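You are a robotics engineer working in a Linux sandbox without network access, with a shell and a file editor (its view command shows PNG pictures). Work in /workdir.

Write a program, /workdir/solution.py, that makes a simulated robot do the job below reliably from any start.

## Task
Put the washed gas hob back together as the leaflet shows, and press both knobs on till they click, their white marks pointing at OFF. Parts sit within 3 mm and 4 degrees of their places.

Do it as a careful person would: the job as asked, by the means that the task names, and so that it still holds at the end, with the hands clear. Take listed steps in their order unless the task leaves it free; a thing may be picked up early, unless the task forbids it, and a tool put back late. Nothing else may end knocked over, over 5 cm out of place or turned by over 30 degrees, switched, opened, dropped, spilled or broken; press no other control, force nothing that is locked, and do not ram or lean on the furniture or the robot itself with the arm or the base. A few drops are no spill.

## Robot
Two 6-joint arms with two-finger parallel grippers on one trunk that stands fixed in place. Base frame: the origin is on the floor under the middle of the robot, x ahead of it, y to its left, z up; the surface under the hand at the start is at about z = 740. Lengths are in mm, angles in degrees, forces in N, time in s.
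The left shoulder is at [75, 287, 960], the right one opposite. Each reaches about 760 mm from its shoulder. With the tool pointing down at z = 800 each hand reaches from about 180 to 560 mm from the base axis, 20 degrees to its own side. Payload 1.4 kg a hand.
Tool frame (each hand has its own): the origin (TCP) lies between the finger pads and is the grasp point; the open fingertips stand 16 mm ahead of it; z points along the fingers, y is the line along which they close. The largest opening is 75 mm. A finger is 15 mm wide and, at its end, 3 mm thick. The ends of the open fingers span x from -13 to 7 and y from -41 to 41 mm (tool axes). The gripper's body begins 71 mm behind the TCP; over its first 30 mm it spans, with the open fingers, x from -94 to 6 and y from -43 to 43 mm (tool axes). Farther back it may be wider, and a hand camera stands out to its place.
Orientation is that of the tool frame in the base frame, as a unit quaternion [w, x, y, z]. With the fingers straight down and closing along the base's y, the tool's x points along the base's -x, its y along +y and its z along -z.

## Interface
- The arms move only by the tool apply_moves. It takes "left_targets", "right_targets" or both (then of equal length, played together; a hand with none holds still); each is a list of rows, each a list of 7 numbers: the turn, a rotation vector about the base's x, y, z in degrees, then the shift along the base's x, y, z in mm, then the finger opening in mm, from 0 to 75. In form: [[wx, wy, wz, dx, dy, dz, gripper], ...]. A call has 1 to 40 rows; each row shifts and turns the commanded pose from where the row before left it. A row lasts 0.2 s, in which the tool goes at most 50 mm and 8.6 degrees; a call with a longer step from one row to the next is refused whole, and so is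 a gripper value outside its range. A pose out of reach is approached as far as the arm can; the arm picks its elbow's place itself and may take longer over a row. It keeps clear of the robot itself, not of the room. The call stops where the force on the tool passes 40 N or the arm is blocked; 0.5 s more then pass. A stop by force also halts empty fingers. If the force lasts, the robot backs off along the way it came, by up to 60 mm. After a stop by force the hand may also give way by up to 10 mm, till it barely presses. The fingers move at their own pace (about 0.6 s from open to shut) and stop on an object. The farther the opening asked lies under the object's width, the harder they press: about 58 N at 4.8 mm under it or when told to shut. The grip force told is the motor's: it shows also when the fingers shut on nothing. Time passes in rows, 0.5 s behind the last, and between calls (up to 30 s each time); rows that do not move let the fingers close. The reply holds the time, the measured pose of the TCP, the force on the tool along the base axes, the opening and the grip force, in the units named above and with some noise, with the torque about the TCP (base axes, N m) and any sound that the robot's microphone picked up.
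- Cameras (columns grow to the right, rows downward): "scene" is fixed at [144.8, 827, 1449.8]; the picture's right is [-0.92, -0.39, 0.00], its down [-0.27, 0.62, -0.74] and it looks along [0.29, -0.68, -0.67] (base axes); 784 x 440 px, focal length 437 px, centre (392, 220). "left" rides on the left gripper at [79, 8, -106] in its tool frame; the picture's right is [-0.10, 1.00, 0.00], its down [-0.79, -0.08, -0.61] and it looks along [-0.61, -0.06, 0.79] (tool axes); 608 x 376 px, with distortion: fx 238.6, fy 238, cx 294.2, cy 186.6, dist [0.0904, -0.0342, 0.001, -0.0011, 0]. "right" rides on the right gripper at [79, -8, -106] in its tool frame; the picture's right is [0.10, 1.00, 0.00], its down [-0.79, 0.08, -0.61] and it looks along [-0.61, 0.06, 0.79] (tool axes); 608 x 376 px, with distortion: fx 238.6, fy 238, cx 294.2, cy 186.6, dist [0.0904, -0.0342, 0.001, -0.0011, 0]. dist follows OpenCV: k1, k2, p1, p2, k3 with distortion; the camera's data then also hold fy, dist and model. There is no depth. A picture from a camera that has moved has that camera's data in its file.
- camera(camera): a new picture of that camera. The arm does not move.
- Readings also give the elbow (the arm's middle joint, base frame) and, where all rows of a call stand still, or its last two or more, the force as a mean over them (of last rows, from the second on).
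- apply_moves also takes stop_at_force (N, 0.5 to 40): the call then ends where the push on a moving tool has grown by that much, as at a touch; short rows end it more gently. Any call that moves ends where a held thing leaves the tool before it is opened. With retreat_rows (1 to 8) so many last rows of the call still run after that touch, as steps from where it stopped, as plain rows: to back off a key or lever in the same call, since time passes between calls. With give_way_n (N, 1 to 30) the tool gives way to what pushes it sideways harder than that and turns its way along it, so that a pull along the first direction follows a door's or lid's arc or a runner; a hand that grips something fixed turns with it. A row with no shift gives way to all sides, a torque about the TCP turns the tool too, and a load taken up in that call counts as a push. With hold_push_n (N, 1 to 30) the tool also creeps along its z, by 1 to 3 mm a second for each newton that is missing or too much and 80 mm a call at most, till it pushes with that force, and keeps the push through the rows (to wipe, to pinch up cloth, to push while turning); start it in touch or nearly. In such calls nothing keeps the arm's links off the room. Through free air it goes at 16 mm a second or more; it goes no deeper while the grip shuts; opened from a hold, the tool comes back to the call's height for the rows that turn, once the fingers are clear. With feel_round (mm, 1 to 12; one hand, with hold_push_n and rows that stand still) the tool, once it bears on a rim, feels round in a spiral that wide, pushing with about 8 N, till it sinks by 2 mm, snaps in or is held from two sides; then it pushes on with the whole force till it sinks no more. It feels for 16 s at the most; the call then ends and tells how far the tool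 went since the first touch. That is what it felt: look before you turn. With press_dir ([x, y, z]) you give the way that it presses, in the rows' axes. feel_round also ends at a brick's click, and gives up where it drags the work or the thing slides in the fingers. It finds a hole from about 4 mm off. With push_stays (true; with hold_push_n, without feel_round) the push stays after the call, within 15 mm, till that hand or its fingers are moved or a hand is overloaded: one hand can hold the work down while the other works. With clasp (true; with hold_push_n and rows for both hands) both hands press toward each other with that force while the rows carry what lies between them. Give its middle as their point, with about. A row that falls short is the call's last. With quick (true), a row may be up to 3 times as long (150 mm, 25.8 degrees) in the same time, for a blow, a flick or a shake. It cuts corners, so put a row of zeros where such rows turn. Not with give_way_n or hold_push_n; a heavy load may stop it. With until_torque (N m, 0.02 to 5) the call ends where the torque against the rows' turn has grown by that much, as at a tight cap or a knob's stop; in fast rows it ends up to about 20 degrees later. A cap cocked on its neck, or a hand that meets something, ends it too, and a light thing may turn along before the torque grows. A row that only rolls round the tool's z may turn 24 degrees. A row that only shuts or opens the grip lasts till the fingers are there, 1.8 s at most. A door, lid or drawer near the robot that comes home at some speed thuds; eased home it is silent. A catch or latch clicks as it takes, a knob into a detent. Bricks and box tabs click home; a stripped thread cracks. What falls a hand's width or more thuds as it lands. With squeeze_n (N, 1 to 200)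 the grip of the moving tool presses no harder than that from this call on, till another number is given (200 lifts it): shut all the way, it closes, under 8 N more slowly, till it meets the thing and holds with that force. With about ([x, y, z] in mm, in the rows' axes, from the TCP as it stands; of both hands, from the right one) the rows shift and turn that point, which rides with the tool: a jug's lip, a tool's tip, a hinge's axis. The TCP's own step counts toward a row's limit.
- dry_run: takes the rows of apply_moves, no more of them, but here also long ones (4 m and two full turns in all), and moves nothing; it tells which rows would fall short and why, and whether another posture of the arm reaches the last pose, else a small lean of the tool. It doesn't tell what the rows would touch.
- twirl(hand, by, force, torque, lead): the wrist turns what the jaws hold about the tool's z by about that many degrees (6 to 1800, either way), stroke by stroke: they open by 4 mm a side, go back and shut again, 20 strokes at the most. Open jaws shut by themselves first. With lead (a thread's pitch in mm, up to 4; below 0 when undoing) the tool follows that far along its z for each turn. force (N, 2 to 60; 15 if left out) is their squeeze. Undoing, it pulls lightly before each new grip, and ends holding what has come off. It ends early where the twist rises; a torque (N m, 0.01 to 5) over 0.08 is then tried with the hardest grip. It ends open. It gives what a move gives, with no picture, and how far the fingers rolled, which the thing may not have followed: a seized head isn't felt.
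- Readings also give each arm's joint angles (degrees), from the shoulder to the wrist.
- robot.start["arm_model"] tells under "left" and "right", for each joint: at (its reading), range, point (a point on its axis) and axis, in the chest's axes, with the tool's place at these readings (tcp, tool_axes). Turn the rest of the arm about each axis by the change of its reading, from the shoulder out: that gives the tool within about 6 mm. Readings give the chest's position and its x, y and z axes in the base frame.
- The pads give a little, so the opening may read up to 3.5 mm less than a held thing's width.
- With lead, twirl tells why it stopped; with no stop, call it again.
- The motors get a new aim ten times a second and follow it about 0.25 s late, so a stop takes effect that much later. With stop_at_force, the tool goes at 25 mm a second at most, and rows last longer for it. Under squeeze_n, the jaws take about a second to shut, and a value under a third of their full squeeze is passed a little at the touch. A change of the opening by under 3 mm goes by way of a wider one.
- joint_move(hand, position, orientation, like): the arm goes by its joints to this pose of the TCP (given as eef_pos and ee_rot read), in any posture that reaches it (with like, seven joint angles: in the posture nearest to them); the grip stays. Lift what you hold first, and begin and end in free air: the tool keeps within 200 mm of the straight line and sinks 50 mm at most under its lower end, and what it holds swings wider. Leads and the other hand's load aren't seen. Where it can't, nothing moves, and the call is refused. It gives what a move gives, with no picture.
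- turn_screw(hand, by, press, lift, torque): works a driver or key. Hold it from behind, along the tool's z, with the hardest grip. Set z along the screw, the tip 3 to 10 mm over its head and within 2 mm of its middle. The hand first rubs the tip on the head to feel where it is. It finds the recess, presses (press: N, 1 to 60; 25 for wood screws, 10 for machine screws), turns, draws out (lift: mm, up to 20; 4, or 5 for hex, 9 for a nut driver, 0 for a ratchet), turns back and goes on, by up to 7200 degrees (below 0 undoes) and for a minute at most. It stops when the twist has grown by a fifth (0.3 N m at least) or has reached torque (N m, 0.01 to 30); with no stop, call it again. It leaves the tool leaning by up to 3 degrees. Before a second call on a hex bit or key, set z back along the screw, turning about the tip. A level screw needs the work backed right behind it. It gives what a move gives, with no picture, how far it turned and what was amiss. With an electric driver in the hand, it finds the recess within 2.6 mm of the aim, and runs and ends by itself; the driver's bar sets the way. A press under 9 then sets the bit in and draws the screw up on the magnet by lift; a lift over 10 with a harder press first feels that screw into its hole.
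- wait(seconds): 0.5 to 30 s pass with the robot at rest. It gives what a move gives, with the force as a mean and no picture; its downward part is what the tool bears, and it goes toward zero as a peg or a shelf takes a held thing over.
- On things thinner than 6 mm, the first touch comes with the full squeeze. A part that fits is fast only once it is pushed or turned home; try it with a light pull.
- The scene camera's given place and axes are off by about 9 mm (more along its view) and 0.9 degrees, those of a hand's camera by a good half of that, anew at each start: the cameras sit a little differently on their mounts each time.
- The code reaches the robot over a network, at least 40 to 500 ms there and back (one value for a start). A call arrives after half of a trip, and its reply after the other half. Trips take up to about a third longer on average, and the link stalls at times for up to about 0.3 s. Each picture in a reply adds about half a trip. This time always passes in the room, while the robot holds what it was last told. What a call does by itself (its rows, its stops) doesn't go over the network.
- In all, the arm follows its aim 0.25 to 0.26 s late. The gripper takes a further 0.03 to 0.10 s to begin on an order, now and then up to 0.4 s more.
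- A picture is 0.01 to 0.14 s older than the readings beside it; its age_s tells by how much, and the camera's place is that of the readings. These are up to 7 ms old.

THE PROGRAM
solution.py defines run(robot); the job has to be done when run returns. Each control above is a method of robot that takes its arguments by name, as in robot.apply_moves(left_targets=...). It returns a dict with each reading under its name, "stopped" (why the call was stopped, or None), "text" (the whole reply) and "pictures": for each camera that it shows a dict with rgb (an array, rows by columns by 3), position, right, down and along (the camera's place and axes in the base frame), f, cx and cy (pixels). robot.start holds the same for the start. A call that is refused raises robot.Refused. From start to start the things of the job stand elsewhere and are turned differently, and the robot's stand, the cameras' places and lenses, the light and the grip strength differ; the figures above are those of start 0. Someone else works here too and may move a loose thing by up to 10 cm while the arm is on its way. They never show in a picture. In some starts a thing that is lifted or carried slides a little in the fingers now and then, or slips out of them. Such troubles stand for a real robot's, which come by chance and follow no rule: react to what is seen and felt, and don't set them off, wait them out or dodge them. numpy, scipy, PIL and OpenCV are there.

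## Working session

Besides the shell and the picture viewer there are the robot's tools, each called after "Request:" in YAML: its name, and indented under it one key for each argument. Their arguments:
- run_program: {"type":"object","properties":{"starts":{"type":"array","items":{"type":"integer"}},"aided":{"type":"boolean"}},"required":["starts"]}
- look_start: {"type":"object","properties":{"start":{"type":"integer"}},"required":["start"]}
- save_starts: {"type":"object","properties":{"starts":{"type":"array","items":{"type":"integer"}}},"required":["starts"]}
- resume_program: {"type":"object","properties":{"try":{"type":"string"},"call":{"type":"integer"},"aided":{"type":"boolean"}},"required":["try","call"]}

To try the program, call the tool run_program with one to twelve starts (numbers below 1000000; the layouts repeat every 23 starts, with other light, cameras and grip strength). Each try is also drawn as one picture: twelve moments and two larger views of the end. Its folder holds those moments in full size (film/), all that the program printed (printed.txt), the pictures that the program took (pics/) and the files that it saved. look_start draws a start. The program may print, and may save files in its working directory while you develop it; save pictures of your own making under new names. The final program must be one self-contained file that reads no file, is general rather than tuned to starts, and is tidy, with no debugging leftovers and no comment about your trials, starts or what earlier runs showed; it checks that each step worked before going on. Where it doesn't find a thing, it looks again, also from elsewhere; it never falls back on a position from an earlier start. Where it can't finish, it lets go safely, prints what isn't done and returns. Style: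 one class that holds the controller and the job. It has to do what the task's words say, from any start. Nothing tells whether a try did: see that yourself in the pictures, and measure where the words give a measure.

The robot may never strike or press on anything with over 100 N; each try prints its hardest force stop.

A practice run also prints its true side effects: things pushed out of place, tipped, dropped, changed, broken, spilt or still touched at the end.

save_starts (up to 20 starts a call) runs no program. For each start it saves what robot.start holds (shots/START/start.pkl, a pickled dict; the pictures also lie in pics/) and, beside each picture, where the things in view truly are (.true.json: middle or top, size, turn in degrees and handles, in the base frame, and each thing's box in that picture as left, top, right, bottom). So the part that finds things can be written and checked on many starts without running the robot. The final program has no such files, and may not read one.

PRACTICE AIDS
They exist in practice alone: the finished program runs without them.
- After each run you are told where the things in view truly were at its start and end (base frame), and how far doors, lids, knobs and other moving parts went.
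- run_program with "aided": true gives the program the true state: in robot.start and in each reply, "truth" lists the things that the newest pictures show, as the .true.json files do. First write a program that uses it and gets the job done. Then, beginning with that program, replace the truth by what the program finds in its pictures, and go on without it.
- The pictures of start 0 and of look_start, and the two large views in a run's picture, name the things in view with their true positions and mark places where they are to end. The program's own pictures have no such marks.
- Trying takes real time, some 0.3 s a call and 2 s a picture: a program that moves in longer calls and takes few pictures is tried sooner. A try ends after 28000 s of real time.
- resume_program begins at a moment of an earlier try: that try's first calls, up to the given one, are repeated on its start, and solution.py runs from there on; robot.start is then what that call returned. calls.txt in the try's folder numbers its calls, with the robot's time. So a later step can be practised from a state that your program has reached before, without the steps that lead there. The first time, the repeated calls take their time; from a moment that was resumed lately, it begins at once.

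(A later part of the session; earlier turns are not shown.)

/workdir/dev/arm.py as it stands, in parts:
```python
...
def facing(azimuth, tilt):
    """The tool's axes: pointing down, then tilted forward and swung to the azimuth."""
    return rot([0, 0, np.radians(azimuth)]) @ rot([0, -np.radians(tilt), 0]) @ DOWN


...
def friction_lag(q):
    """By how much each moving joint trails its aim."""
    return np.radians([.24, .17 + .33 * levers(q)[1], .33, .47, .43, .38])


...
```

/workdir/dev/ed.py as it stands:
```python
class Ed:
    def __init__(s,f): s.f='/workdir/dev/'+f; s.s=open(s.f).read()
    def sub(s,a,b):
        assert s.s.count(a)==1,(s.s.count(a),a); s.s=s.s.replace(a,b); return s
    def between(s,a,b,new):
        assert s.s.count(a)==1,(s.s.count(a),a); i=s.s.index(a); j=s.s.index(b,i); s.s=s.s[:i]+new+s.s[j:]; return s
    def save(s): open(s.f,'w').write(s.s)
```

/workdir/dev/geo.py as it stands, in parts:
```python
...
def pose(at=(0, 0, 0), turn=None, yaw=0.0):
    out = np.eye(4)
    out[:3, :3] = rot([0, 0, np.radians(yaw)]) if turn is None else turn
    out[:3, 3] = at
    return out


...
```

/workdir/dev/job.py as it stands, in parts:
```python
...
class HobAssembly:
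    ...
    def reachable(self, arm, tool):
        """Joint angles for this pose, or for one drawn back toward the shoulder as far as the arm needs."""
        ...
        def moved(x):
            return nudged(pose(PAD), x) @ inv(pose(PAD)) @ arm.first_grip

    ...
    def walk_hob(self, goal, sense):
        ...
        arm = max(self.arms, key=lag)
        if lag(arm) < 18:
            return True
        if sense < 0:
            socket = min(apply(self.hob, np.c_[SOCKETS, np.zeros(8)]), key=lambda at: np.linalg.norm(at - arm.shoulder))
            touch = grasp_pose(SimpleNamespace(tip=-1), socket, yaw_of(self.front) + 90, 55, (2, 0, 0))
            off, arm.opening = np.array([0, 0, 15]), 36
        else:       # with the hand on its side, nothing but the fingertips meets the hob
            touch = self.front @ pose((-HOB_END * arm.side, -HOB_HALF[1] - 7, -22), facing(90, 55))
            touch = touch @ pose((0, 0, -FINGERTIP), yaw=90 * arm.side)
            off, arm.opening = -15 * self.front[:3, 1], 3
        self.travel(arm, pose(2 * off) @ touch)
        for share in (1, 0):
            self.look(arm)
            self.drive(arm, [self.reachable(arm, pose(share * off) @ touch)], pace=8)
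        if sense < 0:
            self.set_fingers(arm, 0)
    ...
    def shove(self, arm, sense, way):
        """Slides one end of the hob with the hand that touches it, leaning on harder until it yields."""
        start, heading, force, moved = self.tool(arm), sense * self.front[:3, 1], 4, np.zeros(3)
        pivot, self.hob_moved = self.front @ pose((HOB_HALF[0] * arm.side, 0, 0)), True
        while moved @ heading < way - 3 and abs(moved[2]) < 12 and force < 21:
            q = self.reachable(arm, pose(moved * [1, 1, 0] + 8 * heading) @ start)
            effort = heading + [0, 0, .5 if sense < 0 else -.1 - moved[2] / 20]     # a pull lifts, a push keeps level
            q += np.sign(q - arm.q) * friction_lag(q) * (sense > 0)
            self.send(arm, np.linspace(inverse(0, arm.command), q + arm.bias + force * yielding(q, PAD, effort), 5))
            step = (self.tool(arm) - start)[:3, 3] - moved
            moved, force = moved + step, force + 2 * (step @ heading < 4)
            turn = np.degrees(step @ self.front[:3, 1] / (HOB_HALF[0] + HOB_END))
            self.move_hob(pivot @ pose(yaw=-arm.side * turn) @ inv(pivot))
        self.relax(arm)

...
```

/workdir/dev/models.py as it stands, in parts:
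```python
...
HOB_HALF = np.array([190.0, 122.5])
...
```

```bash
cd /workdir; grep -vE "cross|RECOVER|look" runs/039_start12/log.txt | sed -e 's/array//g; s/  */ /g' | cut -c1-170 | head -130
```

```text
544 1115 fingers 75 75.1 moved [-0. 0. 1.8]
545 1117 drive [-3.9 1.1 39.6] err [ 1.5 -0.5 -1.7] bias [ 0. -0.3 0.8 -0.7 0.1 0.2]
545 1117 WALK 1 [-10.7 144.9 0.0 | 0.0 0.0 1.2]
549 1134 drive [16.2 2.1 -0.7] err [ 1. -2.6 -1.5] bias [ 0.1 -0.4 0.1 0. 0. -0.1]
551 1136 drive [15.1 -0.4 1.3] err [-2.2 0.1 -0.6] bias [-0.1 -0.4 0.1 0. 0.3 0. ]
552 1138 hob [520.2 -10.8] 90.0 (([-11.1, -0.1, 5.3]), 3.2, ([-1.2, 0. , -1.9, -2.1, 0.6, 1.1]), ([ 375.7, -169.6, 777.4]))
553 1140 hob [520.4 -10.8] 90.1 (([-16.7, 0.8, 6.9]), 3.2, ([-2. , -0.1, -2.6, -3.7, 0.8, 1.6]), ([ 376.1, -169.6, 777.2]))
554 1141 hob [520.7 -10.8] 90.2 (([-18.5, 1.5, 3.6]), 3.1, ([-2.2, -0.2, -3. , -6. , 0.7, 1.9]), ([ 376.5, -169.7, 777.3]))
555 1143 hob [520.7 -10.8] 90.2 (([-19.3, 1.3, 6.5]), 2.9, ([-2.5, -0.4, -3.5, -7.1, 0.8, 2.2]), ([ 376.6, -169.8, 777.4]))
556 1144 hob [520.9 -10.8] 90.2 (([-21.7, 1.2, 7. ]), 2.9, ([-2.7, -0.6, -3.8, -8.3, 0.7, 2.6]), ([ 376.9, -169.6, 777.5]))
557 1146 hob [521.9 -10.8] 90.5 (([-19.3, 1.2, 3.7]), 2.7, ([-2.6, -0.8, -4.2, -9.2, 0.3, 2.4]), ([ 378.7, -169.8, 778.1]))
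558 1148 hob [524.4 -10.7] 91.3 (([-21.1, -1. , 3.7]), 2.7, ([-2.4, -0.7, -4.3, -9.5, 0.4, 2.1]), ([ 383.5, -170.2, 779.9]))
559 1149 hob [525.9 -10.7] 91.8 (([-24.7, -0.2, 9.6]), 2.9, ([-2.6, -0.3, -4.5, -9. , 1.3, 1.8]), ([ 386.2, -170.4, 779.7]))
560 1151 hob [529.3 -10.5] 92.8 (([-23.4, -0.6, 8.3]), 2.9, ([-2.4, -0.6, -4.6, -9.2, 1.2, 1.9]), ([ 392.3, -170.9, 781.1]))
561 1152 hob [532. -10.4] 93.6 (([-22.6, -0.4, 7.7]), 2.9, ([-2.4, -0.1, -4.8, -8.1, 1.9, 1.7]), ([ 397.5, -171.4, 781.6]))
562 1154 hob [534.8 -10.2] 94.4 (([-22.7, 0.1, 7.2]), 3.1, ([-2.6, -0.1, -4.6, -8. , 2.6, 1.9]), ([ 402.7, -171.6, 781.7]))
563 1156 hob [537.6 -10. ] 95.3 (([-24.5, -1.2, 8.5]), 2.9, ([-2.6, 0. , -4.6, -7.9, 2.8, 2.1]), ([ 407.7, -171.8, 782.3]))
564 1157 hob [541.5 -9.6] 96.4 (([-22.3, -1.5, 8.3]), 3.1, ([-2.3, -0.1, -4.2, -7.6, 3. , 1.5]), ([ 415. , -172.3, 781.9]))
565 1159 hob [545. -9.1] 97.5 (([-20.9, -1.6, 8.9]), 3.1, ([-2.4, -0.3, -4.3, -7.7, 3.3, 1.6]), ([ 421.7, -173.1, 781.8]))
566 1160 hob [547.9 -8.7] 98.4 (([-21.1, -1.3, 8. ]), 3.1, ([-2.3, -0. , -4.6, -8. , 2.9, 1.7]), ([ 427.2, -174.1, 781.5]))
567 1162 REPLY ['stopped in row 5 (right hand): the force on the tool passed its limit at 40 N (the readings are from after the stop); the commanded pose is now the measu
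567 1162 TROUBLE the right arm was stopped: stopped in row 5 (right hand): the force on the tool passed its limit at 40 N (the readings are from after the stop); the comm
568 1163 fingers 17.4 17.5 moved [-1.5 -0.5 -2.1]
570 1166 drive [-0.1 0.1 40. ] err [ 0.4 -2.3 1.3] bias [-0.1 -0.3 -0.1 0.2 0.3 0. ]
570 1166 WALK 1 [9.5 115.6 -0.0 | 0.0 0.0 -7.6]
573 1181 hob [547.9 -5.7] 98.7 (([-0.4, 0.3, -0.7]), 75.1, ([-0.4, -0.5, 0.8, -0.2, 0.6, -0.3]), ([478.8, 35.8, 947.3]))
573 1181 hob [547.9 -5.6] 98.6 (([-0.4, 0.3, -0.7]), 75.1, ([-0.4, -0.5, 0.8, -0.2, 0.6, -0.3]), ([478.8, 35.8, 947.3]))
576 1197 drive [12.3 -2.7 -2.8] err [ 0.1 2.2 -0.6] bias [-0.1 0. 0.4 -0.4 0.2 0.2]
578 1199 drive [14.6 -0.1 0.9] err [-0.8 1.8 -0.7] bias [-0.2 0.1 0.4 -0.5 0.3 0. ]
579 1201 hob [550. -5.3] 98.0 (([-10.6, 0.1, 4.6]), 2.9, ([ 1.3, 0.7, -1.3, -2.6, 0.2, -1.3]), ([385.7, 132.9, 778.5]))
580 1202 hob [550.3 -5.2] 97.9 (([-14.5, -2.2, 5.5]), 2.9, ([ 2.2, 0.9, -1.7, -4.4, 0. , -1.8]), ([386.2, 133.2, 778.8]))
581 1204 hob [550.6 -5.2] 97.8 (([-17.5, -1.8, 7.5]), 2.7, ([ 2.5, 0.8, -1.9, -5.5, 0.4, -1.8]), ([386.8, 133.4, 778.9]))
582 1206 hob [550.7 -5.2] 97.8 (([-21. , -3. , 9.4]), 2.5, ([ 3. , 0.7, -2.2, -6.3, 0.5, -2. ]), ([387.1, 133.4, 778.7]))
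583 1207 hob [550.8 -5.2] 97.7 (([-23.7, -2.5, 7.6]), 2.5, ([ 3.3, 0.6, -2.4, -7.4, 0.9, -2.2]), ([387.3, 133.4, 778.7]))
584 1209 hob [552.4 -5. ] 97.3 (([-20.6, -1.8, 6.8]), 2.3, ([ 3.1, 0.6, -2.7, -8. , 1.4, -1.9]), ([390. , 134.9, 779.7]))
585 1210 hob [561.3 -4. ] 94.6 (([-11.6, -0.4, 3.1]), 2.7, ([ 1. , -0.1, -1.7, -7.4, 2. , -1.5]), ([405.6, 141.7, 779.6]))
586 1212 hob [563.9 -3.8] 93.8 (([-20.4, -1.6, 6.4]), 2.5, ([ 3.1, 0.4, -2.8, -8.8, 0.5, -1.9]), ([410.4, 143.8, 780.4]))
587 1214 REPLY ['stopped in row 5 (left hand): the force on the tool passed its limit at 40 N (the readings are from after the stop); the commanded pose is now the measur
587 1214 TROUBLE the left arm was stopped: stopped in row 5 (left hand): the force on the tool passed its limit at 40 N (the readings are from after the stop); the comman
588 1215 fingers 17.2 17.1 moved [-2.9 0.6 -3.8]
590 1218 drive [-0.1 -0.2 40. ] err [-2.8 3.2 -3.7] bias [-0.2 -0. 0.4 -0.5 0.3 0. ]
590 1218 WALK 1 [3.9 99.7 -0.0 | 0.0 0.0 -3.0]
592 1224 hob [562.4 -3.6] 94.7 (([ 0.8, -0.7, 0.3]), 75.1, ([-0.2, 0.5, -0.7, 0.3, 0. , 0.3]), ([491.7, 39.4, 949.8]))
592 1224 hob [562.4 -3.6] 94.7 (([ 0.8, -0.7, 0.3]), 75.1, ([-0.2, 0.5, -0.7, 0.3, 0. , 0.3]), ([491.7, 39.4, 949.8]))
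595 1240 drive [13.1 -2.5 -2.4] err [-0.8 1.4 0. ] bias [-0.2 0.1 0.2 -0.2 0.2 0. ]
597 1242 drive [15.8 0.7 0. ] err [-1.1 0.2 -1.1] bias [-0.2 -0. 0.1 -0.1 0.2 0.2]
598 1244 hob [564.6 -3.4] 94.0 (([-8.1, -0.8, 5.5]), 3.2, ([ 1.4, 0.6, -1.5, -1.7, -0.4, -0.9]), ([410.1, 143.1, 779.1]))
599 1245 hob [564.8 -3.4] 94.0 (([-12.6, 0.2, 7.3]), 3.2, ([ 1.8, 1. , -2. , -2.1, -1. , -0.9]), ([410.5, 143.3, 778.5]))
600 1247 hob [565. -3.4] 93.9 (([-16.3, -0.3, 8.2]), 3.1, ([ 2.1, 0.7, -2.2, -4.2, -1. , -1. ]), ([410.9, 143.1, 778.3]))
601 1249 hob [565.3 -3.3] 93.8 (([-17.2, -1.4, 6.7]), 3.1, ([ 2.5, 0.4, -2.6, -5.1, -1. , -1.2]), ([411.4, 143.4, 778.4]))
602 1250 hob [565.4 -3.3] 93.8 (([-18.2, -1.5, 6.1]), 3.1, ([ 2.7, 0.4, -2.9, -6.2, -0.8, -1.5]), ([411.5, 143.4, 778.7]))
603 1252 hob [565.4 -3.3] 93.8 (([-20.5, -0.2, 6.4]), 2.9, ([ 3.1, 0.4, -3.2, -7.1, -0.9, -1.8]), ([411.7, 143.4, 778.8]))
604 1253 hob [565.5 -3.3] 93.7 (([-22.7, -1.1, 7.9]), 2.9, ([ 3.3, 0.3, -3.6, -8. , -0.8, -2. ]), ([411.9, 143.4, 778.9]))
605 1255 hob [568.2 -3.2] 92.9 (([-20.3, -0.6, 5.4]), 2.9, ([ 2.9, -0. , -3.6, -8.2, -0.3, -1.7]), ([416.7, 144.7, 780. ]))
606 1256 hob [569.2 -3.1] 92.6 (([-20. , 0.6, 6. ]), 3.1, ([ 3.4, 0.4, -3.8, -7.2, -1.4, -1.8]), ([418.5, 145.4, 780.4]))
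607 1258 REPLY ['stopped in row 5 (left hand): the force on the tool passed its limit at 40 N (the readings are from after the stop); the commanded pose is now the measur
607 1258 TROUBLE the left arm was stopped: stopped in row 5 (left hand): the force on the tool passed its limit at 40 N (the readings are from after the stop); the comman
608 1259 fingers 17.4 17.5 moved [-3.2 0.9 -3.8]
610 1263 drive [ 0.4 0.8 40.2] err [-1.2 0.6 -0.8] bias [-0.2 -0. -0. -0.1 0.2 0.2]
610 1263 WALK 1 [2.5 94.4 -0.0 | 0.0 0.0 -1.9]
612 1269 hob [568.4 -2.9] 93.3 (([-0.1, 0.2, -0.1]), 74.9, ([ 0.1, -0.1, -0.3, 0.1, -0.1, -0. ]), ([496.5, 38.6, 947.4]))
612 1269 hob [568.4 -2.9] 93.2 (([-0.1, 0.2, -0.1]), 74.9, ([ 0.1, -0.1, -0.3, 0.1, -0.1, -0. ]), ([496.5, 38.6, 947.4]))
615 1287 drive [14.3 0.2 -1.3] err [0.2 1.2 1.1] bias [-0.1 0.1 -0.1 -0.1 0.1 0.2]
617 1289 drive [15.4 0.8 -1.3] err [0.4 0.8 0. ] bias [-0.1 0.1 -0. -0.1 -0.1 0.1]
618 1291 hob [570.4 -2.8] 92.6 (([-12.4, 1.2, 5.4]), 2.2, ([ 1.3, 0.6, -1.6, -2.1, -0.8, -0.7]), ([420.4, 148. , 778.5]))
619 1292 hob [570.7 -2.8] 92.5 (([-14.9, -1.4, 7.3]), 2.0, ([ 2. , 0.6, -2.5, -4.1, -1. , -1. ]), ([421. , 148.5, 778.4]))
620 1294 hob [570.9 -2.8] 92.5 (([-19.2, 0.3, 7.3]), 1.8, ([ 2.4, 0.5, -2.9, -5.3, -1.1, -1.4]), ([421.3, 148.4, 778.5]))
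621 1296 hob [571. -2.8] 92.4 (([-20.7, 0. , 8. ]), 1.6, ([ 2.6, 0.3, -3.3, -6.4, -1. , -1.7]), ([421.6, 148.5, 778.8]))
622 1297 hob [571.2 -2.8] 92.4 (([-21.6, -0.8, 6. ]), 1.6, ([ 2.9, 0.3, -3.7, -7.5, -1. , -1.8]), ([421.8, 148.6, 779. ]))
623 1299 hob [571.3 -2.8] 92.4 (([-24.6, -0.3, 8.3]), 1.4, ([ 3.2, 0.2, -4. , -8.5, -0.9, -2.1]), ([422. , 148.6, 779.1]))
624 1300 REPLY ['stopped in row 4 (left hand): the force on the tool passed its limit at 40 N (the readings are from after the stop); the commanded pose is now the measur
624 1300 TROUBLE the left arm was stopped: stopped in row 4 (left hand): the force on the tool passed its limit at 40 N (the readings are from after the stop); the comman
625 1301 fingers 16.3 16.2 moved [-2.7 1.1 -3. ]
627 1304 drive [-0.1 -0.1 39.9] err [-0.4 1.4 -2.6] bias [-0.1 -0.1 -0. 0. -0.1 0.1]
627 1304 WALK 1 [2.3 92.3 -0.0 | 0.0 0.0 -1.6]
629 1311 hob [567.8 -5.5] 93.0 (([-0.3, -0.2, -0.2]), 74.9, ([-0. , -0.3, 0.4, -0.3, -0.1, 0.2]), ([500.1, 39.2, 950.7]))
629 1311 hob [567.9 -5.5] 93.0 (([-0.3, -0.2, -0.2]), 74.9, ([-0. , -0.3, 0.4, -0.3, -0.1, 0.2]), ([500.1, 39.2, 950.7]))
632 1329 drive [12.9 -0.5 -2. ] err [-0.6 -0.5 -0.5] bias [-0. 0.1 -0.1 -0. -0.1 0.1]
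634 1331 drive [14.7 0.5 0.5] err [-0.2 2.1 -1.2] bias [-0.1 0. -0.2 -0. 0.1 0.3]
635 1332 hob [570.6 -5.4] 92.2 (([-10.4, 0.1, 3.9]), 2.0, ([ 1.2, 0.6, -1.8, -2. , -0.7, -1. ]), ([421.1, 147.7, 778.4]))
636 1334 hob [570.7 -5.4] 92.1 (([-14.3, 0.3, 8.1]), 2.0, ([ 1.8, 0.9, -2.4, -1.7, -1.3, -1.2]), ([421.4, 147.8, 778. ]))
637 1335 hob [571. -5.4] 92.1 (([-16.5, -0.4, 8.1]), 2.0, ([ 2. , 0.7, -2.5, -3.7, -1.2, -1.3]), ([421.8, 148. , 777.6]))
638 1337 hob [571.2 -5.4] 92.0 (([-17.5, -1.7, 7. ]), 1.8, ([ 2.3, 0.6, -2.8, -6. , -1.2, -1.6]), ([422.2, 147.8, 777.8]))
639 1339 hob [571.4 -5.4] 91.9 (([-21.3, 0.1, 6.9]), 1.6, ([ 2.5, 0.5, -3.3, -7. , -1. , -1.7]), ([422.6, 148. , 777.7]))
640 1340 hob [571.5 -5.4] 91.9 (([-23.8, -0.8, 8.9]), 1.6, ([ 2.9, 0.3, -3.6, -8.2, -1. , -2. ]), ([422.8, 147.9, 777.8]))
641 1342 hob [572.8 -5.3] 91.5 (([-19.8, -0.4, 7. ]), 1.6, ([ 2.8, -0.1, -4. , -8.3, -0.9, -1.8]), ([425.1, 148.4, 778.5]))
642 1343 hob [574.8 -5.3] 90.9 (([-21.1, 1.3, 6.5]), 1.6, ([ 2.9, 0. , -4.2, -8.4, -0.9, -1.6]), ([428.8, 149.3, 779.5]))
643 1345 hob [578.3 -5.3] 89.9 (([-20.5, -1. , 6.6]), 1.6, ([ 2.7, 0.3, -4.5, -8.9, -0.8, -1.5]), ([435.1, 150.3, 780.9]))
644 1346 hob [581. -5.3] 89.0 (([-23.6, -1. , 9.7]), 1.6, ([ 3. , 0.5, -4.4, -7.1, -2. , -1.5]), ([440.3, 150.8, 780.8]))
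645 1348 hob [584.2 -5.4] 88.1 (([-22.7, -1.2, 10.1]), 1.6, ([ 2.8, 0.6, -4.2, -7.8, -2. , -1.7]), ([446.1, 151.7, 781.1]))
646 1350 hob [588.3 -5.5] 86.8 (([-22.7, 0.2, 7.8]), 1.6, ([ 2.5, 0.6, -4. , -7.6, -1.8, -1.5]), ([453.6, 153.2, 780.9]))
647 1352 REPLY ['stopped in row 5 (left hand): the force on the tool passed its limit at 40 N (the readings are from after the stop); the commanded pose is now the measur
647 1352 TROUBLE the left arm was stopped: stopped in row 5 (left hand): the force on the tool passed its limit at 40 N (the readings are from after the stop); the comman
648 1352 fingers 16.2 16.0 moved [-2.4 1. -3.7]
650 1356 drive [-0.4 -0.9 39.9] err [ 1.4 0.8 -1.3] bias [-0.1 -0.1 -0.1 0.1 0.1 0.3]
650 1356 WALK 1 [-8.5 75.0 -0.0 | 0.0 0.0 3.9]
652 1362 hob [588.3 -7.8] 87.2 (([-0.9, 0.6, -0.8]), 75.1, ([ 0. , 0.2, -0.7, 0.3, -0.1, 0.1]), ([496.1, 48.6, 935.4]))
652 1362 hob [588.3 -7.7] 87.2 (([-0.9, 0.6, -0.8]), 75.1, ([ 0. , 0.2, -0.7, 0.3, -0.1, 0.1]), ([496.1, 48.6, 935.4]))
656 1389 drive [15.1 1.8 -3.1] err [0.9 0.4 1.2] bias [-0.1 0.2 -0.1 -0.1 0.2 0. ]
658 1391 drive [14.5 -2.5 -1.4] err [-1.2 0.9 -0.2] bias [-0.2 0.1 -0.2 0.1 0.3 0.1]
659 1393 hob [589.1 -7.7] 87.5 (([-11.5, 0.1, 4.6]), 2.9, ([-1.6, 0.7, -2.1, -2.8, 1.1, 1.3]), ([ 438.6, -159.2, 776.7]))
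660 1394 hob [589.4 -7.8] 87.5 (([-15.7, 1.9, 7.8]), 2.7, ([-2.1, 0.5, -2.7, -5.4, 1.2, 1.6]), ([ 439. , -159.3, 776.7]))
661 1396 hob [589.5 -7.8] 87.6 (([-18.5, 0.3, 6.1]), 2.5, ([-2.4, 0.3, -3.1, -6.8, 1.1, 1.9]), ([ 439.3, -159.3, 777. ]))
662 1398 hob [589.6 -7.8] 87.6 (([-18.7, 0.9, 6.4]), 2.3, ([-2.6, 0.2, -3.6, -8. , 1.1, 2.2]), ([ 439.4, -159.2, 777. ]))
663 1399 hob [589.7 -7.8] 87.6 (([-22.2, 1.3, 6.1]), 2.3, ([-2.8, 0. , -4. , -9.3, 1. , 2.5]), ([ 439.7, -159.1, 777.2]))
664 1401 hob [590.4 -7.8] 87.8 (([-22.9, -1.2, 6.7]), 2.2, ([ -2.9, -0.3, -4.3, -10.5, 1. , 2.6]), ([ 440.9, -159.3, 777.5]))
665 1402 hob [592.6 -7.9] 88.5 (([-19.9, -0.2, 5. ]), 2.3, ([ -2.8, -0.4, -4.5, -11.1, 0.9, 2.5]), ([ 445. , -160.1, 779.1]))
666 1404 hob [593.8 -7.9] 88.9 (([-22.1, 0.1, 7.2]), 2.3, ([-3. , 0.1, -4.8, -9.9, 1.6, 2.2]), ([ 447.2, -160.7, 779.4]))
667 1405 hob [596.3 -7.9] 89.6 (([-24.1, -0.2, 6.2]), 2.3, ([ -3. , -0.1, -4.8, -10.1, 1.8, 2.4]), ([ 451.7, -161.1, 780.5]))
668 1407 hob [598.5 -7.9] 90.3 (([-22.1, 0.9, 8. ]), 2.3, ([-3.1, 0.2, -4.9, -9. , 2.5, 1.9]), ([ 455.8, -161.2, 780.8]))
669 1408 REPLY ['stopped in row 5 (right hand): the force on the tool passed its limit at 40 N (the readings are from after the stop); the commanded pose is now the measu
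669 1408 TROUBLE the right arm was stopped: stopped in row 5 (right hand): the force on the tool passed its limit at 40 N (the readings are from after the stop); the comm
670 1410 fingers 17.1 16.9 moved [-1.7 -0.5 -2.8]
672 1413 drive [-0.3 0.7 40. ] err [ 1.2 -2.5 -2. ] bias [-0.2 0. -0.2 0. 0.3 0.1]
672 1413 WALK 1 [-6.4 65.2 -0.0 | 0.0 0.0 0.5]
675 1428 hob [597.7 -7.6] 90.0 (([-1.5, 1.3, -0.7]), 75.1, ([-0.3, -0.1, 0.2, -0.5, 0.3, 0.1]), ([505.7, 43.4, 936.9]))
675 1428 hob [597.7 -7.6] 90.0 (([-1.5, 1.3, -0.7]), 75.1, ([-0.3, -0.1, 0.2, -0.5, 0.3, 0.1]), ([505.7, 43.4, 936.9]))
679 1454 drive [13.2 3. 1.6] err [ 1. -0.1 0.5] bias [-0.1 -0.1 -0.1 0. 0.2 0.1]
681 1456 drive [13.7 0.4 -0.7] err [-0.3 -1.3 -0.2] bias [-0.1 -0.1 -0.1 -0. 0.1 -0. ]
682 1458 hob [599. -7.6] 90.4 (([-13.6, -1.6, 6.7]), 1.8, ([-1.3, 0.4, -2.3, -2.4, 1. , 1. ]), ([ 456.9, -168. , 777.4]))
683 1460 hob [599.3 -7.6] 90.5 (([-19.4, -0.6, 8.8]), 1.6, ([-1.6, 0.3, -3. , -4.1, 1.1, 1.4]), ([ 457.4, -167.9, 777.1]))
684 1461 hob [599.4 -7.6] 90.6 (([-19.1, 0.2, 7.9]), 1.6, ([-2. , 0.1, -3.5, -6.6, 1.4, 1.7]), ([ 457.7, -168.2, 777.5]))
685 1463 hob [599.8 -7.6] 90.7 (([-22. , 0.5, 7.8]), 1.4, ([-2.1, -0. , -3.8, -8. , 1.5, 2. ]), ([ 458.5, -167.7, 777.7]))
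686 1464 hob [600. -7.6] 90.7 (([-23.2, 0.3, 8.4]), 1.4, ([-2.3, -0.2, -4.4, -9.1, 1.6, 2.3]), ([ 458.7, -167.8, 777.8]))
687 1466 hob [601. -7.6] 91.0 (([-22.9, 0.2, 5.8]), 1.3, ([ -2.3, -0.3, -4.5, -10.5, 1.6, 2.4]), ([ 460.5, -167.7, 778.6]))
688 1468 hob [603.3 -7.6] 91.8 (([-21.7, -1.5, 5.4]), 1.3, ([ -2.2, -0.4, -4.9, -10.5, 1.5, 1.9]), ([ 464.9, -168.4, 780. ]))
689 1469 REPLY ['stopped in row 5 (right hand): the force on the tool passed its limit at 40 N (the readings are from after the stop); the commanded pose is now the measu
689 1469 TROUBLE the right arm was stopped: stopped in row 5 (right hand): the force on the tool passed its limit at 40 N (the readings are from after the stop); the comm
690 1471 fingers 16.2 16.0 moved [-1.6 -0.4 -2.5]
692 1474 drive [-0.1 0.3 40. ] err [ 0.5 -0.5 -0.6] bias [-0.1 -0.2 -0.1 0. 0.1 -0. ]
```

```bash
cd /workdir/dev; PYTHONPATH=. python3 - <<'E'
from ed import Ed
e=Ed('job.py')
e.sub('''-HOB_HALF[1] - 7, -22), facing(90, 55))''','''-HOB_HALF[1] - 7, -27), facing(90, 55))''')
e.sub('''        pivot, self.hob_moved = self.front @ pose((HOB_HALF[0] * arm.side, 0, 0)), True
        while moved @ heading < way - 3 and abs(moved[2]) < 12 and force < 21:
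            q = self.reachable(arm, pose(moved * [1, 1, 0] + 8 * heading) @ start)
            effort = heading + [0, 0, .5 if sense < 0 else -.1 - moved[2] / 20]     # a pull lifts, a push keeps level
            q += np.sign(q - arm.q) * friction_lag(q) * (sense > 0)
''','''        pivot, effort = self.front @ pose((HOB_HALF[0] * arm.side, 0, 0)), heading + [0, 0, .5 if sense < 0 else -.05]
        self.hob_moved = True
        while moved @ heading < way - 3 and abs(moved[2]) < 17 and force < 21:      # pushing fingertips creep upward
            q = self.reachable(arm, pose(moved * [1, 1, 0] + 8 * heading) @ start)
''')
e.save()
E
```

```text
(no output)
```

Request:
resume_program:
  try: "037_start12"
  call: 543
  aided: true

```text
start 12: the program ran to its end; ended at 1504 s after 147 calls; force stops 3, the hardest at 40 N; side effects: none; picture: runs/040_start12/film.png
truly, at the start (base frame, mm): gas hob middle [658.0, -8.0, 776.0], turned 90.0 degrees; drip ring middle [455.0, 468.0, 748.0], turned 40.0 degrees; large burner crown middle [414.0, -211.0, 749.0], turned -79.0 degrees; large burner cap middle [467.0, 313.0, 748.0], turned -78.0 degrees; pan support middle [636.0, 392.0, 765.0], turned 165.0 degrees; knob bezel middle [412.0, 156.0, 744.0], turned -27.0 degrees; drip ring middle [462.0, -353.0, 748.0], turned 87.0 degrees; small burner crown middle [386.0, 293.0, 749.0], turned 177.0 degrees; small burner cap middle [476.0, -94.0, 748.0], turned -112.0 degrees; pan support middle [636.0, -321.0, 765.0], turned 80.0 degrees; knob bezel middle [427.0, -25.0, 744.0], turned -100.0 degrees; hob knob middle [445.0, 41.0, 755.0], turned -47.0 degrees; hob knob middle [487.0, -182.0, 755.0], turned 55.0 degrees
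truly, at the end (base frame, mm): gas hob middle [652.0, -11.0, 776.0], turned 90.0 degrees; drip ring middle [617.0, 82.0, 798.0], turned -35.0 degrees; large burner crown middle [616.0, -103.0, 811.0], turned -63.0 degrees; large burner cap middle [616.0, -103.0, 822.0], turned -124.0 degrees; pan support middle [617.0, 82.0, 815.0], turned 180.0 degrees; knob bezel middle [739.0, 81.0, 794.0], turned -16.0 degrees; drip ring middle [615.0, -103.0, 798.0], turned 120.0 degrees; small burner crown middle [618.0, 82.0, 811.0], turned 117.0 degrees; small burner cap middle [617.0, 81.0, 822.0], turned -94.0 degrees; pan support middle [616.0, -103.0, 815.0], turned 90.0 degrees; knob bezel middle [738.0, -104.0, 794.0], turned -131.0 degrees; hob knob middle [740.0, 82.0, 814.0], turned 90.0 degrees; hob knob middle [739.0, -104.0, 814.0], turned 89.0 degrees
Trying again: the right arm was stopped: stopped in row 5 (right hand): the force on the tool passed its limit at 40 N (the readings are from after the stop); the commanded pose is now the measured one
Trying again: the left arm was stopped: stopped in row 5 (left hand): the force on the tool passed its limit at 40 N (the readings are from after the stop); the commanded pose is now the measured one
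Trying again: the right arm was stopped: stopped in row 5 (right hand): the force on the tool passed its limit at 40 N (the readings are from after the stop); the commanded pose is now the measured one
The hob is put together.
```

```bash
cd /workdir; grep -vE "cross|RECOVER|look|drive|fingers" runs/040_start12/log.txt | sed -e 's/array//g; s/  */ /g' | cut -c1-140 | head -130
```

```text
545 1117 WALK 1 [-10.7 144.9 0.0 | 0.0 0.0 1.2]
552 1138 hob [520.1 -10.8] 90.0 (([-9.4, 0. , 2.6]), 3.2, ([-1.3, -0.4, -1.4, -2.6, 0.5, 1.2]), ([ 375.5, -168.3, 774.1]))
553 1140 hob [520.3 -10.8] 90.1 (([-14.5, 1.1, 4.4]), 3.2, ([-1.8, -0.4, -2.3, -3.6, 0.5, 1.4]), ([ 375.9, -168.3, 774.1]))
554 1141 hob [520.5 -10.8] 90.1 (([-17.7, 1.3, 5.2]), 3.1, ([-2.1, -0.7, -2.6, -5.1, 0.5, 1.7]), ([ 376.3, -168.2, 774. ]))
555 1143 hob [520.6 -10.8] 90.1 (([-17.1, 1.5, 4.5]), 2.9, ([-2.3, -0.8, -3.2, -6.3, 0.3, 2.1]), ([ 376.4, -168.1, 774.2]))
556 1144 hob [520.7 -10.8] 90.2 (([-19.6, 1.8, 5.3]), 2.9, ([-2.4, -1. , -3.6, -7.6, 0.1, 2.4]), ([ 376.6, -168.1, 774.2]))
557 1146 hob [520.8 -10.8] 90.2 (([-21.9, 0.2, 3. ]), 2.7, ([-2.6, -1.2, -4. , -8.9, 0.1, 2.7]), ([ 376.8, -168.2, 774.3]))
558 1148 hob [522.1 -10.8] 90.6 (([-20.2, -1.2, 1.2]), 2.7, ([ -2.5, -1.2, -4.2, -10.3, -0.1, 2.7]), ([ 379.2, -168.6, 775.7]))
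559 1149 hob [525.6 -10.7] 91.6 (([-18.9, 0.6, 3. ]), 2.7, ([ -2. , -1.3, -4.6, -10.6, -0.7, 2.2]), ([ 385.6, -169.6, 778.1]))
560 1151 REPLY ['stopped in row 5 (right hand): the force on the tool passed its limit at 40 N (the readings are from after the stop); the c
560 1151 TROUBLE the right arm was stopped: stopped in row 5 (right hand): the force on the tool passed its limit at 40 N (the readings are 
563 1155 WALK 1 [-5.5 138.3 -0.0 | 0.0 0.0 -0.9]
566 1170 hob [524.7 -10.7] 91.7 (([-0.7, 1.7, -0.4]), 75.1, ([-0.3, -0.5, 0.3, -0.1, 0.6, -0.2]), ([456. , 35.8, 945.2]))
566 1170 hob [524.7 -10.7] 91.7 (([-0.7, 1.7, -0.4]), 75.1, ([-0.3, -0.5, 0.3, -0.1, 0.6, -0.2]), ([456. , 35.8, 945.2]))
572 1190 hob [526.6 -10.7] 91.1 (([-10.2, -0.8, 1.4]), 2.9, ([ 1.1, 0.2, -1.1, -2.9, 0.2, -1. ]), ([380.9, 145.3, 774.5]))
573 1192 hob [526.9 -10.7] 91.0 (([-13.9, -1.6, 6.4]), 2.9, ([ 1.7, 0.2, -1.9, -4.6, 0.1, -1.4]), ([381.3, 145.4, 774.5]))
574 1194 hob [527. -10.7] 91.0 (([-17.1, -0.2, 5.2]), 2.7, ([ 2. , 0.1, -2.2, -5.9, 0.4, -1.7]), ([381.5, 145.2, 774.7]))
575 1195 hob [527.1 -10.7] 91.0 (([-18.5, -1.1, 4.4]), 2.5, ([ 2.2, 0. , -2.7, -7. , 0.7, -2. ]), ([381.8, 145.3, 775. ]))
576 1197 hob [527.3 -10.7] 90.9 (([-20.4, 0.2, 4.7]), 2.5, ([ 2.5, -0.2, -3. , -8.2, 0.8, -2.4]), ([382.2, 145.3, 774.9]))
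577 1198 hob [528.3 -10.7] 90.6 (([-20.4, -0.7, 3.7]), 2.5, ([ 2.5, -0.3, -3.4, -9.3, 1.3, -2.3]), ([383.9, 146. , 775.8]))
578 1200 hob [530. -10.7] 90.1 (([-20.5, -0.8, 4. ]), 2.3, ([ 2.5, -0.4, -3.7, -10.3, 1.5, -2.4]), ([387.1, 146.7, 776.8]))
579 1201 hob [533.8 -10.7] 88.9 (([-18.7, 0. , 2.5]), 2.3, ([ 2.2, -0.4, -4. , -10.7, 1.7, -2.3]), ([394.1, 147.9, 779.9]))
580 1203 hob [536.7 -10.8] 88.1 (([-21. , 1. , 3.4]), 2.3, ([ 2.6, -0.2, -4.3, -11. , 0.9, -2.8]), ([399.5, 148.6, 781.4]))
581 1204 REPLY ['stopped in row 5 (left hand): the force on the tool passed its limit at 40 N (the readings are from after the stop); the co
581 1204 TROUBLE the left arm was stopped: stopped in row 5 (left hand): the force on the tool passed its limit at 40 N (the readings are fr
584 1209 WALK 1 [-13.8 126.5 -0.0 | 0.0 0.0 2.7]
586 1215 hob [538.8 -9.4] 88.2 (([-2.8, 1.5, -1.4]), 75.1, ([ 0.2, 0. , -0.1, 0.1, -0.2, 0.1]), ([466.1, 35.1, 949.6]))
586 1215 hob [538.8 -9.3] 88.2 (([-2.8, 1.5, -1.4]), 75.1, ([ 0.2, 0. , -0.1, 0.1, -0.2, 0.1]), ([466.1, 35.1, 949.6]))
593 1244 hob [539.1 -9.3] 88.3 (([-11.8, 2. , 2.2]), 2.9, ([-1.5, -0. , -1.9, -2.4, 0.5, 0.9]), ([ 391.9, -163.2, 775.2]))
594 1246 hob [539.2 -9.3] 88.4 (([-15.7, 0.6, 5.2]), 2.7, ([-1.8, -0.2, -2.4, -3.7, 0.4, 1.1]), ([ 392.1, -163.1, 775.1]))
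595 1248 hob [539.3 -9.3] 88.4 (([-16.5, 2.1, 4.6]), 2.5, ([-2.1, -0.4, -2.8, -5. , 0.3, 1.5]), ([ 392.3, -163.1, 775.3]))
596 1249 hob [539.5 -9.3] 88.4 (([-18.4, 1.1, 4.3]), 2.3, ([-2.2, -0.6, -3.2, -6.2, 0.1, 1.8]), ([ 392.6, -162.8, 775.1]))
597 1251 hob [539.6 -9.3] 88.5 (([-21.1, 1.1, 4.2]), 2.3, ([-2.5, -0.8, -3.6, -7.6, -0. , 2. ]), ([ 392.8, -162.7, 775.2]))
598 1252 hob [539.8 -9.3] 88.5 (([-21.6, 1.5, 2.4]), 2.2, ([-2.7, -0.9, -4. , -8.9, -0.1, 2.4]), ([ 393.1, -162.7, 775.3]))
599 1254 hob [540.9 -9.4] 88.9 (([-21.8, 1.5, 3.3]), 2.2, ([-2.5, -1.1, -4.4, -9.8, -0.5, 2.5]), ([ 395.2, -163. , 776.3]))
600 1256 hob [544.2 -9.4] 89.9 (([-22. , -0.5, 5.5]), 2.2, ([ -2.2, -1.2, -4.5, -10.8, -0.8, 2.2]), ([ 401.3, -163.9, 778.5]))
601 1257 hob [547.3 -9.4] 90.8 (([-20. , -0.5, 2.8]), 2.2, ([ -2.4, -1. , -4.9, -10.3, -0.4, 2.1]), ([ 406.9, -164.5, 780.9]))
602 1259 hob [551.1 -9.3] 91.9 (([-20. , -0.1, 3.4]), 2.3, ([ -2.3, -0.8, -4.9, -10.4, 0.1, 2. ]), ([ 413.8, -165.6, 783. ]))
603 1260 hob [555.3 -9.1] 93.2 (([-20.2, -1.1, 3.9]), 2.2, ([ -2.4, -0.6, -4.8, -10.4, 0.7, 2.1]), ([ 421.7, -166.4, 785.5]))
604 1262 hob [559.7 -8.8] 94.5 (([-20.4, -0.9, 4.2]), 2.3, ([ -2.3, -0.3, -5.1, -10.2, 1. , 2. ]), ([ 429.9, -167.6, 788. ]))
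605 1264 hob [565.4 -8.3] 96.3 (([-21.3, -1. , 5.6]), 2.3, ([-2.2, -0.3, -4.9, -9.9, 1.5, 2. ]), ([ 440.5, -168.8, 790.4]))
606 1266 REPLY ['stopped in row 5 (right hand): the force on the tool passed its limit at 40 N (the readings are from after the stop); the c
606 1266 TROUBLE the right arm was stopped: stopped in row 5 (right hand): the force on the tool passed its limit at 40 N (the readings are 
609 1270 WALK 1 [3.7 98.4 -0.0 | 0.0 0.0 -5.5]
615 1306 hob [573. -7.6] 98.2 (([0.6, 0.7, 0.7]), 75.1, ([-0.4, -0.1, 0.1, -0. , 0.1, 0.2]), ([493.4, -52. , 948.1]))
615 1306 hob [573.1 -7.6] 98.3 (([0.6, 0.7, 0.7]), 75.1, ([-0.4, -0.1, 0.1, -0. , 0.1, 0.2]), ([493.4, -52. , 948.1]))
622 1336 hob [574.6 -7.4] 97.8 (([-8.8, 1.4, 3.2]), 2.9, ([ 1.3, 0.2, -1.1, -3. , 0.4, -1.3]), ([411.4, 127.9, 774.8]))
623 1337 hob [574.9 -7.3] 97.7 (([-13.1, -1.7, 3.8]), 2.9, ([ 2. , 0.3, -1.8, -4.5, 0.5, -1.6]), ([412. , 128.1, 774.7]))
624 1339 hob [575.1 -7.3] 97.7 (([-16.1, 0.2, 5.6]), 2.7, ([ 2.4, 0.2, -1.9, -6.2, 0.8, -1.9]), ([412.3, 128.1, 774.7]))
625 1340 hob [575.2 -7.3] 97.6 (([-17.6, -0.4, 4.5]), 2.5, ([ 2.7, 0.1, -2.2, -7.4, 1.2, -2.4]), ([412.5, 128.2, 774.9]))
626 1342 hob [575.4 -7.3] 97.6 (([-16.8, -2.5, 3.2]), 2.5, ([ 3.1, -0.1, -2.6, -8.5, 1.5, -2.6]), ([412.8, 128.4, 775.2]))
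627 1344 hob [575.6 -7.2] 97.5 (([-20.1, -1.5, 4.5]), 2.3, ([ 3.4, -0.2, -2.8, -9.7, 1.8, -2.9]), ([413.1, 128.5, 775.3]))
628 1345 hob [575.7 -7.2] 97.5 (([-21.5, -2.2, 4.9]), 2.2, ([ 3.7, -0.3, -3.2, -10.7, 2.1, -3.2]), ([413.3, 128.7, 775.5]))
629 1347 hob [577.9 -6.9] 96.8 (([-20.3, -0.5, 2.8]), 2.3, ([ 3.5, -0.6, -3.3, -11.2, 2.5, -2.8]), ([417.2, 130.1, 776.9]))
630 1348 hob [580.5 -6.6] 96.0 (([-22.3, 1.2, 3.9]), 2.2, ([ 3.5, -0.4, -3.3, -11.2, 2.1, -2.8]), ([421.9, 131.7, 778.9]))
631 1350 hob [583.7 -6.3] 95.1 (([-21.4, -0.9, 2.5]), 2.3, ([ 3.4, -0.2, -3.4, -11. , 1.8, -2.5]), ([427.8, 133.5, 781.2]))
632 1352 hob [587.9 -6. ] 93.8 (([-20. , -1.7, 5.2]), 2.3, ([ 3.2, -0. , -3.5, -10.8, 1.3, -2.3]), ([435.3, 135.8, 783.7]))
633 1353 hob [591.4 -5.8] 92.7 (([-20.2, -0.5, 4.5]), 2.3, ([ 3.6, 0.2, -3.7, -10.9, 0.7, -2.6]), ([441.6, 137.1, 785.4]))
634 1355 hob [595.9 -5.6] 91.4 (([-20.2, -0.8, 5.3]), 2.3, ([ 3.4, 0.1, -3.7, -10.2, 0.1, -2.3]), ([449.9, 139.1, 787.6]))
635 1356 hob [600. -5.6] 90.1 (([-21.2, -1.3, 5.2]), 2.5, ([ 3.5, 0.3, -4.1, -10.1, -0.4, -2.5]), ([457.3, 140.9, 789.4]))
636 1358 hob [609.2 -5.8] 87.4 (([-16.7, -0.5, 3.5]), 2.5, ([ 2.2, 0. , -3. , -10. , 0.3, -2.2]), ([474.2, 145.9, 791.3]))
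641 1370 hob [608.4 -7. ] 87.9 (([-0.5, 1. , -0.5]), 75.1, ([-0.1, -0.1, -0.5, 0.1, 0.4, 0.1]), ([517. , 43.4, 931.7]))
641 1370 hob [608.4 -7. ] 87.9 (([-0.5, 1. , -0.5]), 75.1, ([-0.1, -0.1, -0.5, 0.1, 0.4, 0.1]), ([517. , 43.4, 931.7]))
641 1370 WALK 1 [-7.8 55.0 -0.0 | 0.0 0.0 2.9]
648 1398 hob [609.4 -7. ] 88.2 (([-11.2, 0.6, 3.7]), 2.5, ([-1.1, 0. , -2.1, -2.3, 0.4, 0.9]), ([ 461.4, -160.7, 773. ]))
649 1400 hob [609.8 -7.1] 88.3 (([-14.9, 0.6, 6. ]), 2.3, ([-1.5, -0.1, -2.6, -4. , 0.7, 1.3]), ([ 462. , -160.8, 772.8]))
650 1401 hob [609.9 -7.1] 88.3 (([-16.8, 1.4, 5.4]), 2.3, ([-1.9, -0.3, -2.9, -5.8, 0.9, 1.6]), ([ 462.3, -161. , 772.9]))
651 1403 hob [610.1 -7.1] 88.4 (([-17.1, 0.6, 5. ]), 2.3, ([-2.1, -0.5, -3.4, -7.2, 1. , 1.9]), ([ 462.6, -161.3, 773.2]))
652 1405 hob [610.2 -7.1] 88.4 (([-20.4, 0.8, 3.7]), 2.2, ([-2.3, -0.7, -3.8, -8.6, 0.9, 2.2]), ([ 462.9, -161. , 773.3]))
653 1406 hob [610.3 -7.1] 88.5 (([-22.3, 0.1, 3.8]), 2.0, ([-2.5, -0.9, -4.3, -9.9, 0.9, 2.5]), ([ 463. , -160.9, 773.4]))
654 1408 hob [611.7 -7.1] 88.9 (([-20.3, 0.6, 2.6]), 2.0, ([ -2.5, -1.1, -4.6, -10.9, 0.6, 2.4]), ([ 465.6, -161.3, 774.6]))
655 1409 hob [614.4 -7.1] 89.7 (([-19.1, 0.1, 1.8]), 2.0, ([ -2.5, -1.2, -4.8, -12.3, 0.8, 2.4]), ([ 470.5, -162.1, 777.1]))
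656 1411 hob [617.9 -7.1] 90.7 (([-20. , -0.6, 3.5]), 2.0, ([ -2.3, -1. , -4.9, -11.8, 0.7, 2.1]), ([ 476.9, -162.8, 779.2]))
657 1413 hob [621.9 -7. ] 91.9 (([-20.6, -1.4, 3. ]), 2.0, ([ -2.2, -0.7, -5. , -11.7, 0.9, 2.2]), ([ 484.2, -163.8, 781.6]))
658 1414 hob [626.6 -6.8] 93.4 (([-20.4, -0.6, 5.1]), 2.2, ([ -2.2, -0.6, -4.9, -11.7, 1.4, 2.1]), ([ 493. , -164.8, 784.6]))
659 1416 hob [630.7 -6.5] 94.6 (([-19.8, -4. , 3. ]), 2.0, ([ -2.5, -0.3, -5.2, -11.6, 2.1, 2.5]), ([ 500.6, -165.3, 786.8]))
660 1417 hob [636.7 -5.9] 96.4 (([-23.2, -2.4, 6.2]), 2.2, ([ -2.3, -0.2, -4.7, -11.5, 2.4, 2.2]), ([ 511.7, -166.1, 790.4]))
665 1429 hob [636. -3.4] 96.1 (([-6.5, -2.7, -3.1]), 74.5, ([-0.1, 0.1, -0.4, 0.1, 0. , -0.1]), ([540.9, -53.4, 934.3]))
665 1429 hob [635.9 -3.2] 96.1 (([-6.5, -2.7, -3.1]), 74.5, ([-0.1, 0.1, -0.4, 0.1, 0. , -0.1]), ([540.9, -53.4, 934.3]))
665 1429 WALK 1 [0.9 27.8 -0.0 | 0.0 0.0 -5.3]
672 1457 hob [637.6 -3.1] 95.6 (([-8.1, 1. , 2.4]), 2.3, ([ 1.3, 0.4, -1.5, -3.3, -0.1, -1.2]), ([479.9, 140.7, 773.9]))
673 1459 hob [637.9 -3. ] 95.5 (([-14.2, 0.1, 4.8]), 2.2, ([ 1.9, 0.4, -2. , -5.4, -0.4, -1.6]), ([480.5, 140.8, 773.7]))
674 1460 hob [638. -3.] 95.5 (([-15.5, -1.1, 5.9]), 2.0, ([ 2.2, 0.2, -2.5, -6.8, -0.2, -1.9]), ([480.5, 140.9, 773.7]))
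675 1462 hob [638.2 -3. ] 95.4 (([-16.6, -0.5, 3.5]), 2.0, ([ 2.5, 0.1, -2.8, -8.2, -0.1, -2.2]), ([480.9, 141. , 774.2]))
676 1464 hob [638.6 -3. ] 95.3 (([-19.8, 0.1, 4.3]), 1.8, ([ 2.8, -0.1, -3.2, -9.4, 0. , -2.5]), ([481.7, 141.1, 774.4]))
677 1465 hob [638.8 -3. ] 95.2 (([-22.3, -0.5, 4.5]), 1.6, ([ 3.1, -0.2, -3.6, -10.7, 0.1, -2.7]), ([482.1, 141.4, 774.6]))
678 1467 hob [640.4 -2.8] 94.7 (([-23.9, 1.7, 4.8]), 1.6, ([ 3.1, -0.5, -3.8, -11.5, 0.4, -2.8]), ([484.9, 142.3, 775.6]))
679 1468 hob [642.7 -2.6] 94.0 (([-22.9, -0.3, 2.6]), 1.4, ([ 3.3, -0.5, -4.2, -12.7, 0.4, -2.8]), ([489. , 143.8, 777.7]))
680 1470 hob [646.2 -2.4] 93.0 (([-20.9, 0.4, 4.1]), 1.6, ([ 3.1, -0.5, -4.2, -12.1, 0.3, -2.4]), ([495.4, 145.6, 779.9]))
681 1471 hob [649.4 -2.3] 92.0 (([-20.2, -0.6, 4. ]), 1.6, ([ 3.3, -0.2, -4.5, -11.9, -0.2, -2.6]), ([501.1, 146.9, 782.1]))
682 1473 hob [653.7 -2.2] 90.7 (([-21. , -0.6, 3.4]), 1.6, ([ 3.1, -0.1, -4.4, -11.7, -0.4, -2.5]), ([509.1, 148.4, 784.7]))
683 1475 hob [658.3 -2.2] 89.3 (([-20.5, -0.2, 4.1]), 1.8, ([ 3.2, -0. , -4.3, -11.6, -1.1, -2.6]), ([517.5, 150.1, 786.9]))
688 1486 hob [656.1 -5.4] 90.0 (([-1.8, 0.9, -0.8]), 75.1, ([ 0.1, 0. , -0.5, -0.1, 0.6, 0.1]), ([547.3, 52.3, 917.4]))
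688 1486 hob [656. -5.3] 90.0 (([-1.8, 0.9, -0.8]), 75.1, ([ 0.1, 0. , -0.5, -0.1, 0.6, 0.1]), ([547.3, 52.3, 917.4]))
688 1486 WALK 1 [-4.1 7.7 -0.0 | 0.0 0.0 0.8]
690 1504 END real 512s cpu 62
690 1504 left [-0.09, 0.18, -0.29, -0.54, 1.46, -0.82, 0.0, 0.24, 0.43, 0.06, -0.43, 0.0, -0.14, 0.02, 0.01, -0.0, -0.09, 0.01] [-1.4 -0.1 -
690 1504 right [0.16, 0.25, 0.3, -2.27, -0.55, -0.36, 0.0, 0.33, 0.18, 0.27, -0.31, 0.0, -0.12, 0.01, 0.0, -0.01, -0.02, -0.0] [-4.9 4. 0.4]
```

```bash
cd /workdir; cat runs/*/log.txt | grep "REPLY" | sed -e 's/^[0-9]* [0-9]* *//' -e 's/[0-9.-]\+/N/g' | cut -c1-200 | sort | uniq -c | sort -rn | head -30; grep -c SLID runs/02[6-9]*/log.txt runs/03*/log.txt | awk -F: '$2>0' | tr '\n' ' '
```

```text
    264 REPLY ['stops so far: N']
    175 REPLY ["right joints allow a turn about the tool's z of: [N, N]"]
     90 REPLY ["left joints allow a turn about the tool's z of: [N, N]"]
     79 REPLY ['heard: snap']
     16 REPLY ['stopped in row N (left hand): the force on the tool passed its limit at N N (the readings are from after the stop); the commanded pose is now the measured one']
     11 REPLY ['stopped in row N (right hand): the force on the tool passed its limit at N N (the readings are from after the stop); the commanded pose is now the measured one']
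      8 REPLY ['stopped in row N (right hand): the arm was blocked; the commanded pose is now the measured one']
      5 REPLY ['heard: pop']
      4 REPLY ['right hand out of reach, approached as far as the arm can: row N (row N: the arm would meet the other arm; short by N mm and N degrees)', 'stops so far: N']
      4 REPLY ["right hand out of reach, approached as far as the arm can: row N (row N: the arm would meet the robot's body; short by N mm and N degrees)", 'stops so far: N']
      3 REPLY ['the right forearm leant on something, up to N N']
      2 REPLY ['stopped in row N (left hand): the arm was blocked; the commanded pose is now the measured one']
      2 REPLY ["right hand out of reach, approached as far as the arm can: row N (row N: the arm would meet the robot's body; short by N mm and N degrees)"]
      1 REPLY ['the right forearm leant on something, up to N N', 'stopped in row N (right hand): the arm was blocked; the commanded pose is now the measured one']
      1 REPLY ['stops so far: N', 'stopped in row N (left hand): the arm was blocked; the commanded pose is now the measured one']
      1 REPLY ['stopped in row N (left hand): the held thing left the tool; the commanded pose is now the measured one']
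      1 REPLY ['right hand out of reach, approached as far as the arm can: row N (row N: the arm is stretched; short by N mm and N degrees)']
      1 REPLY ["right hand out of reach, approached as far as the arm can: row N (row N: the arm can't take that pose from this posture; short by N mm and N degrees)"]
      1 REPLY ["left hand out of reach, approached as far as the arm can: row N (row N: the arm would meet the robot's body; short by N mm and N degrees)"]
      1 REPLY ["left hand out of reach, approached as far as the arm can: row N (row N: the arm can't take that pose from this posture; short by N mm and N degrees)"]
runs/026_start0/log.txt:5 runs/026_start13/log.txt:2 runs/026_start17/log.txt:6 runs/026_start18/log.txt:3 runs/027_start2/log.txt:2 runs/027_start4/log.txt:4 runs/027_start6/log.txt:3 runs/027_start9/log.txt:1 runs/028_start10/log.txt:4 runs/028_start11/log.txt:2 runs/028_start14/log.txt:2 runs/028_start15/log.txt:4 runs/028_start16/log.txt:3 runs/028_start9/log.txt:2 runs/029_start12/log.txt:4 runs/029_start19/log.txt:1 runs/029_start20/log.txt:1 runs/029_start22/log.txt:3 runs/030_start23/log.txt:7 runs/030_start24/log.txt:4 runs/030_start26/log.txt:1 runs/030_start28/log.txt:3 runs/030_start30/log.txt:2 runs/030_start31/log.txt:3 runs/030_start36/log.txt:4 runs/030_start40/log.txt:2 runs/030_start41/log.txt:6 runs/030_start44/log.txt:4 runs/030_start48/log.txt:2 runs/030_start63/log.txt:1 runs/032_start24/log.txt:5 runs/032_start26/log.txt:3 runs/032_start31/log.txt:4 runs/032_start40/log.txt:3 
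```

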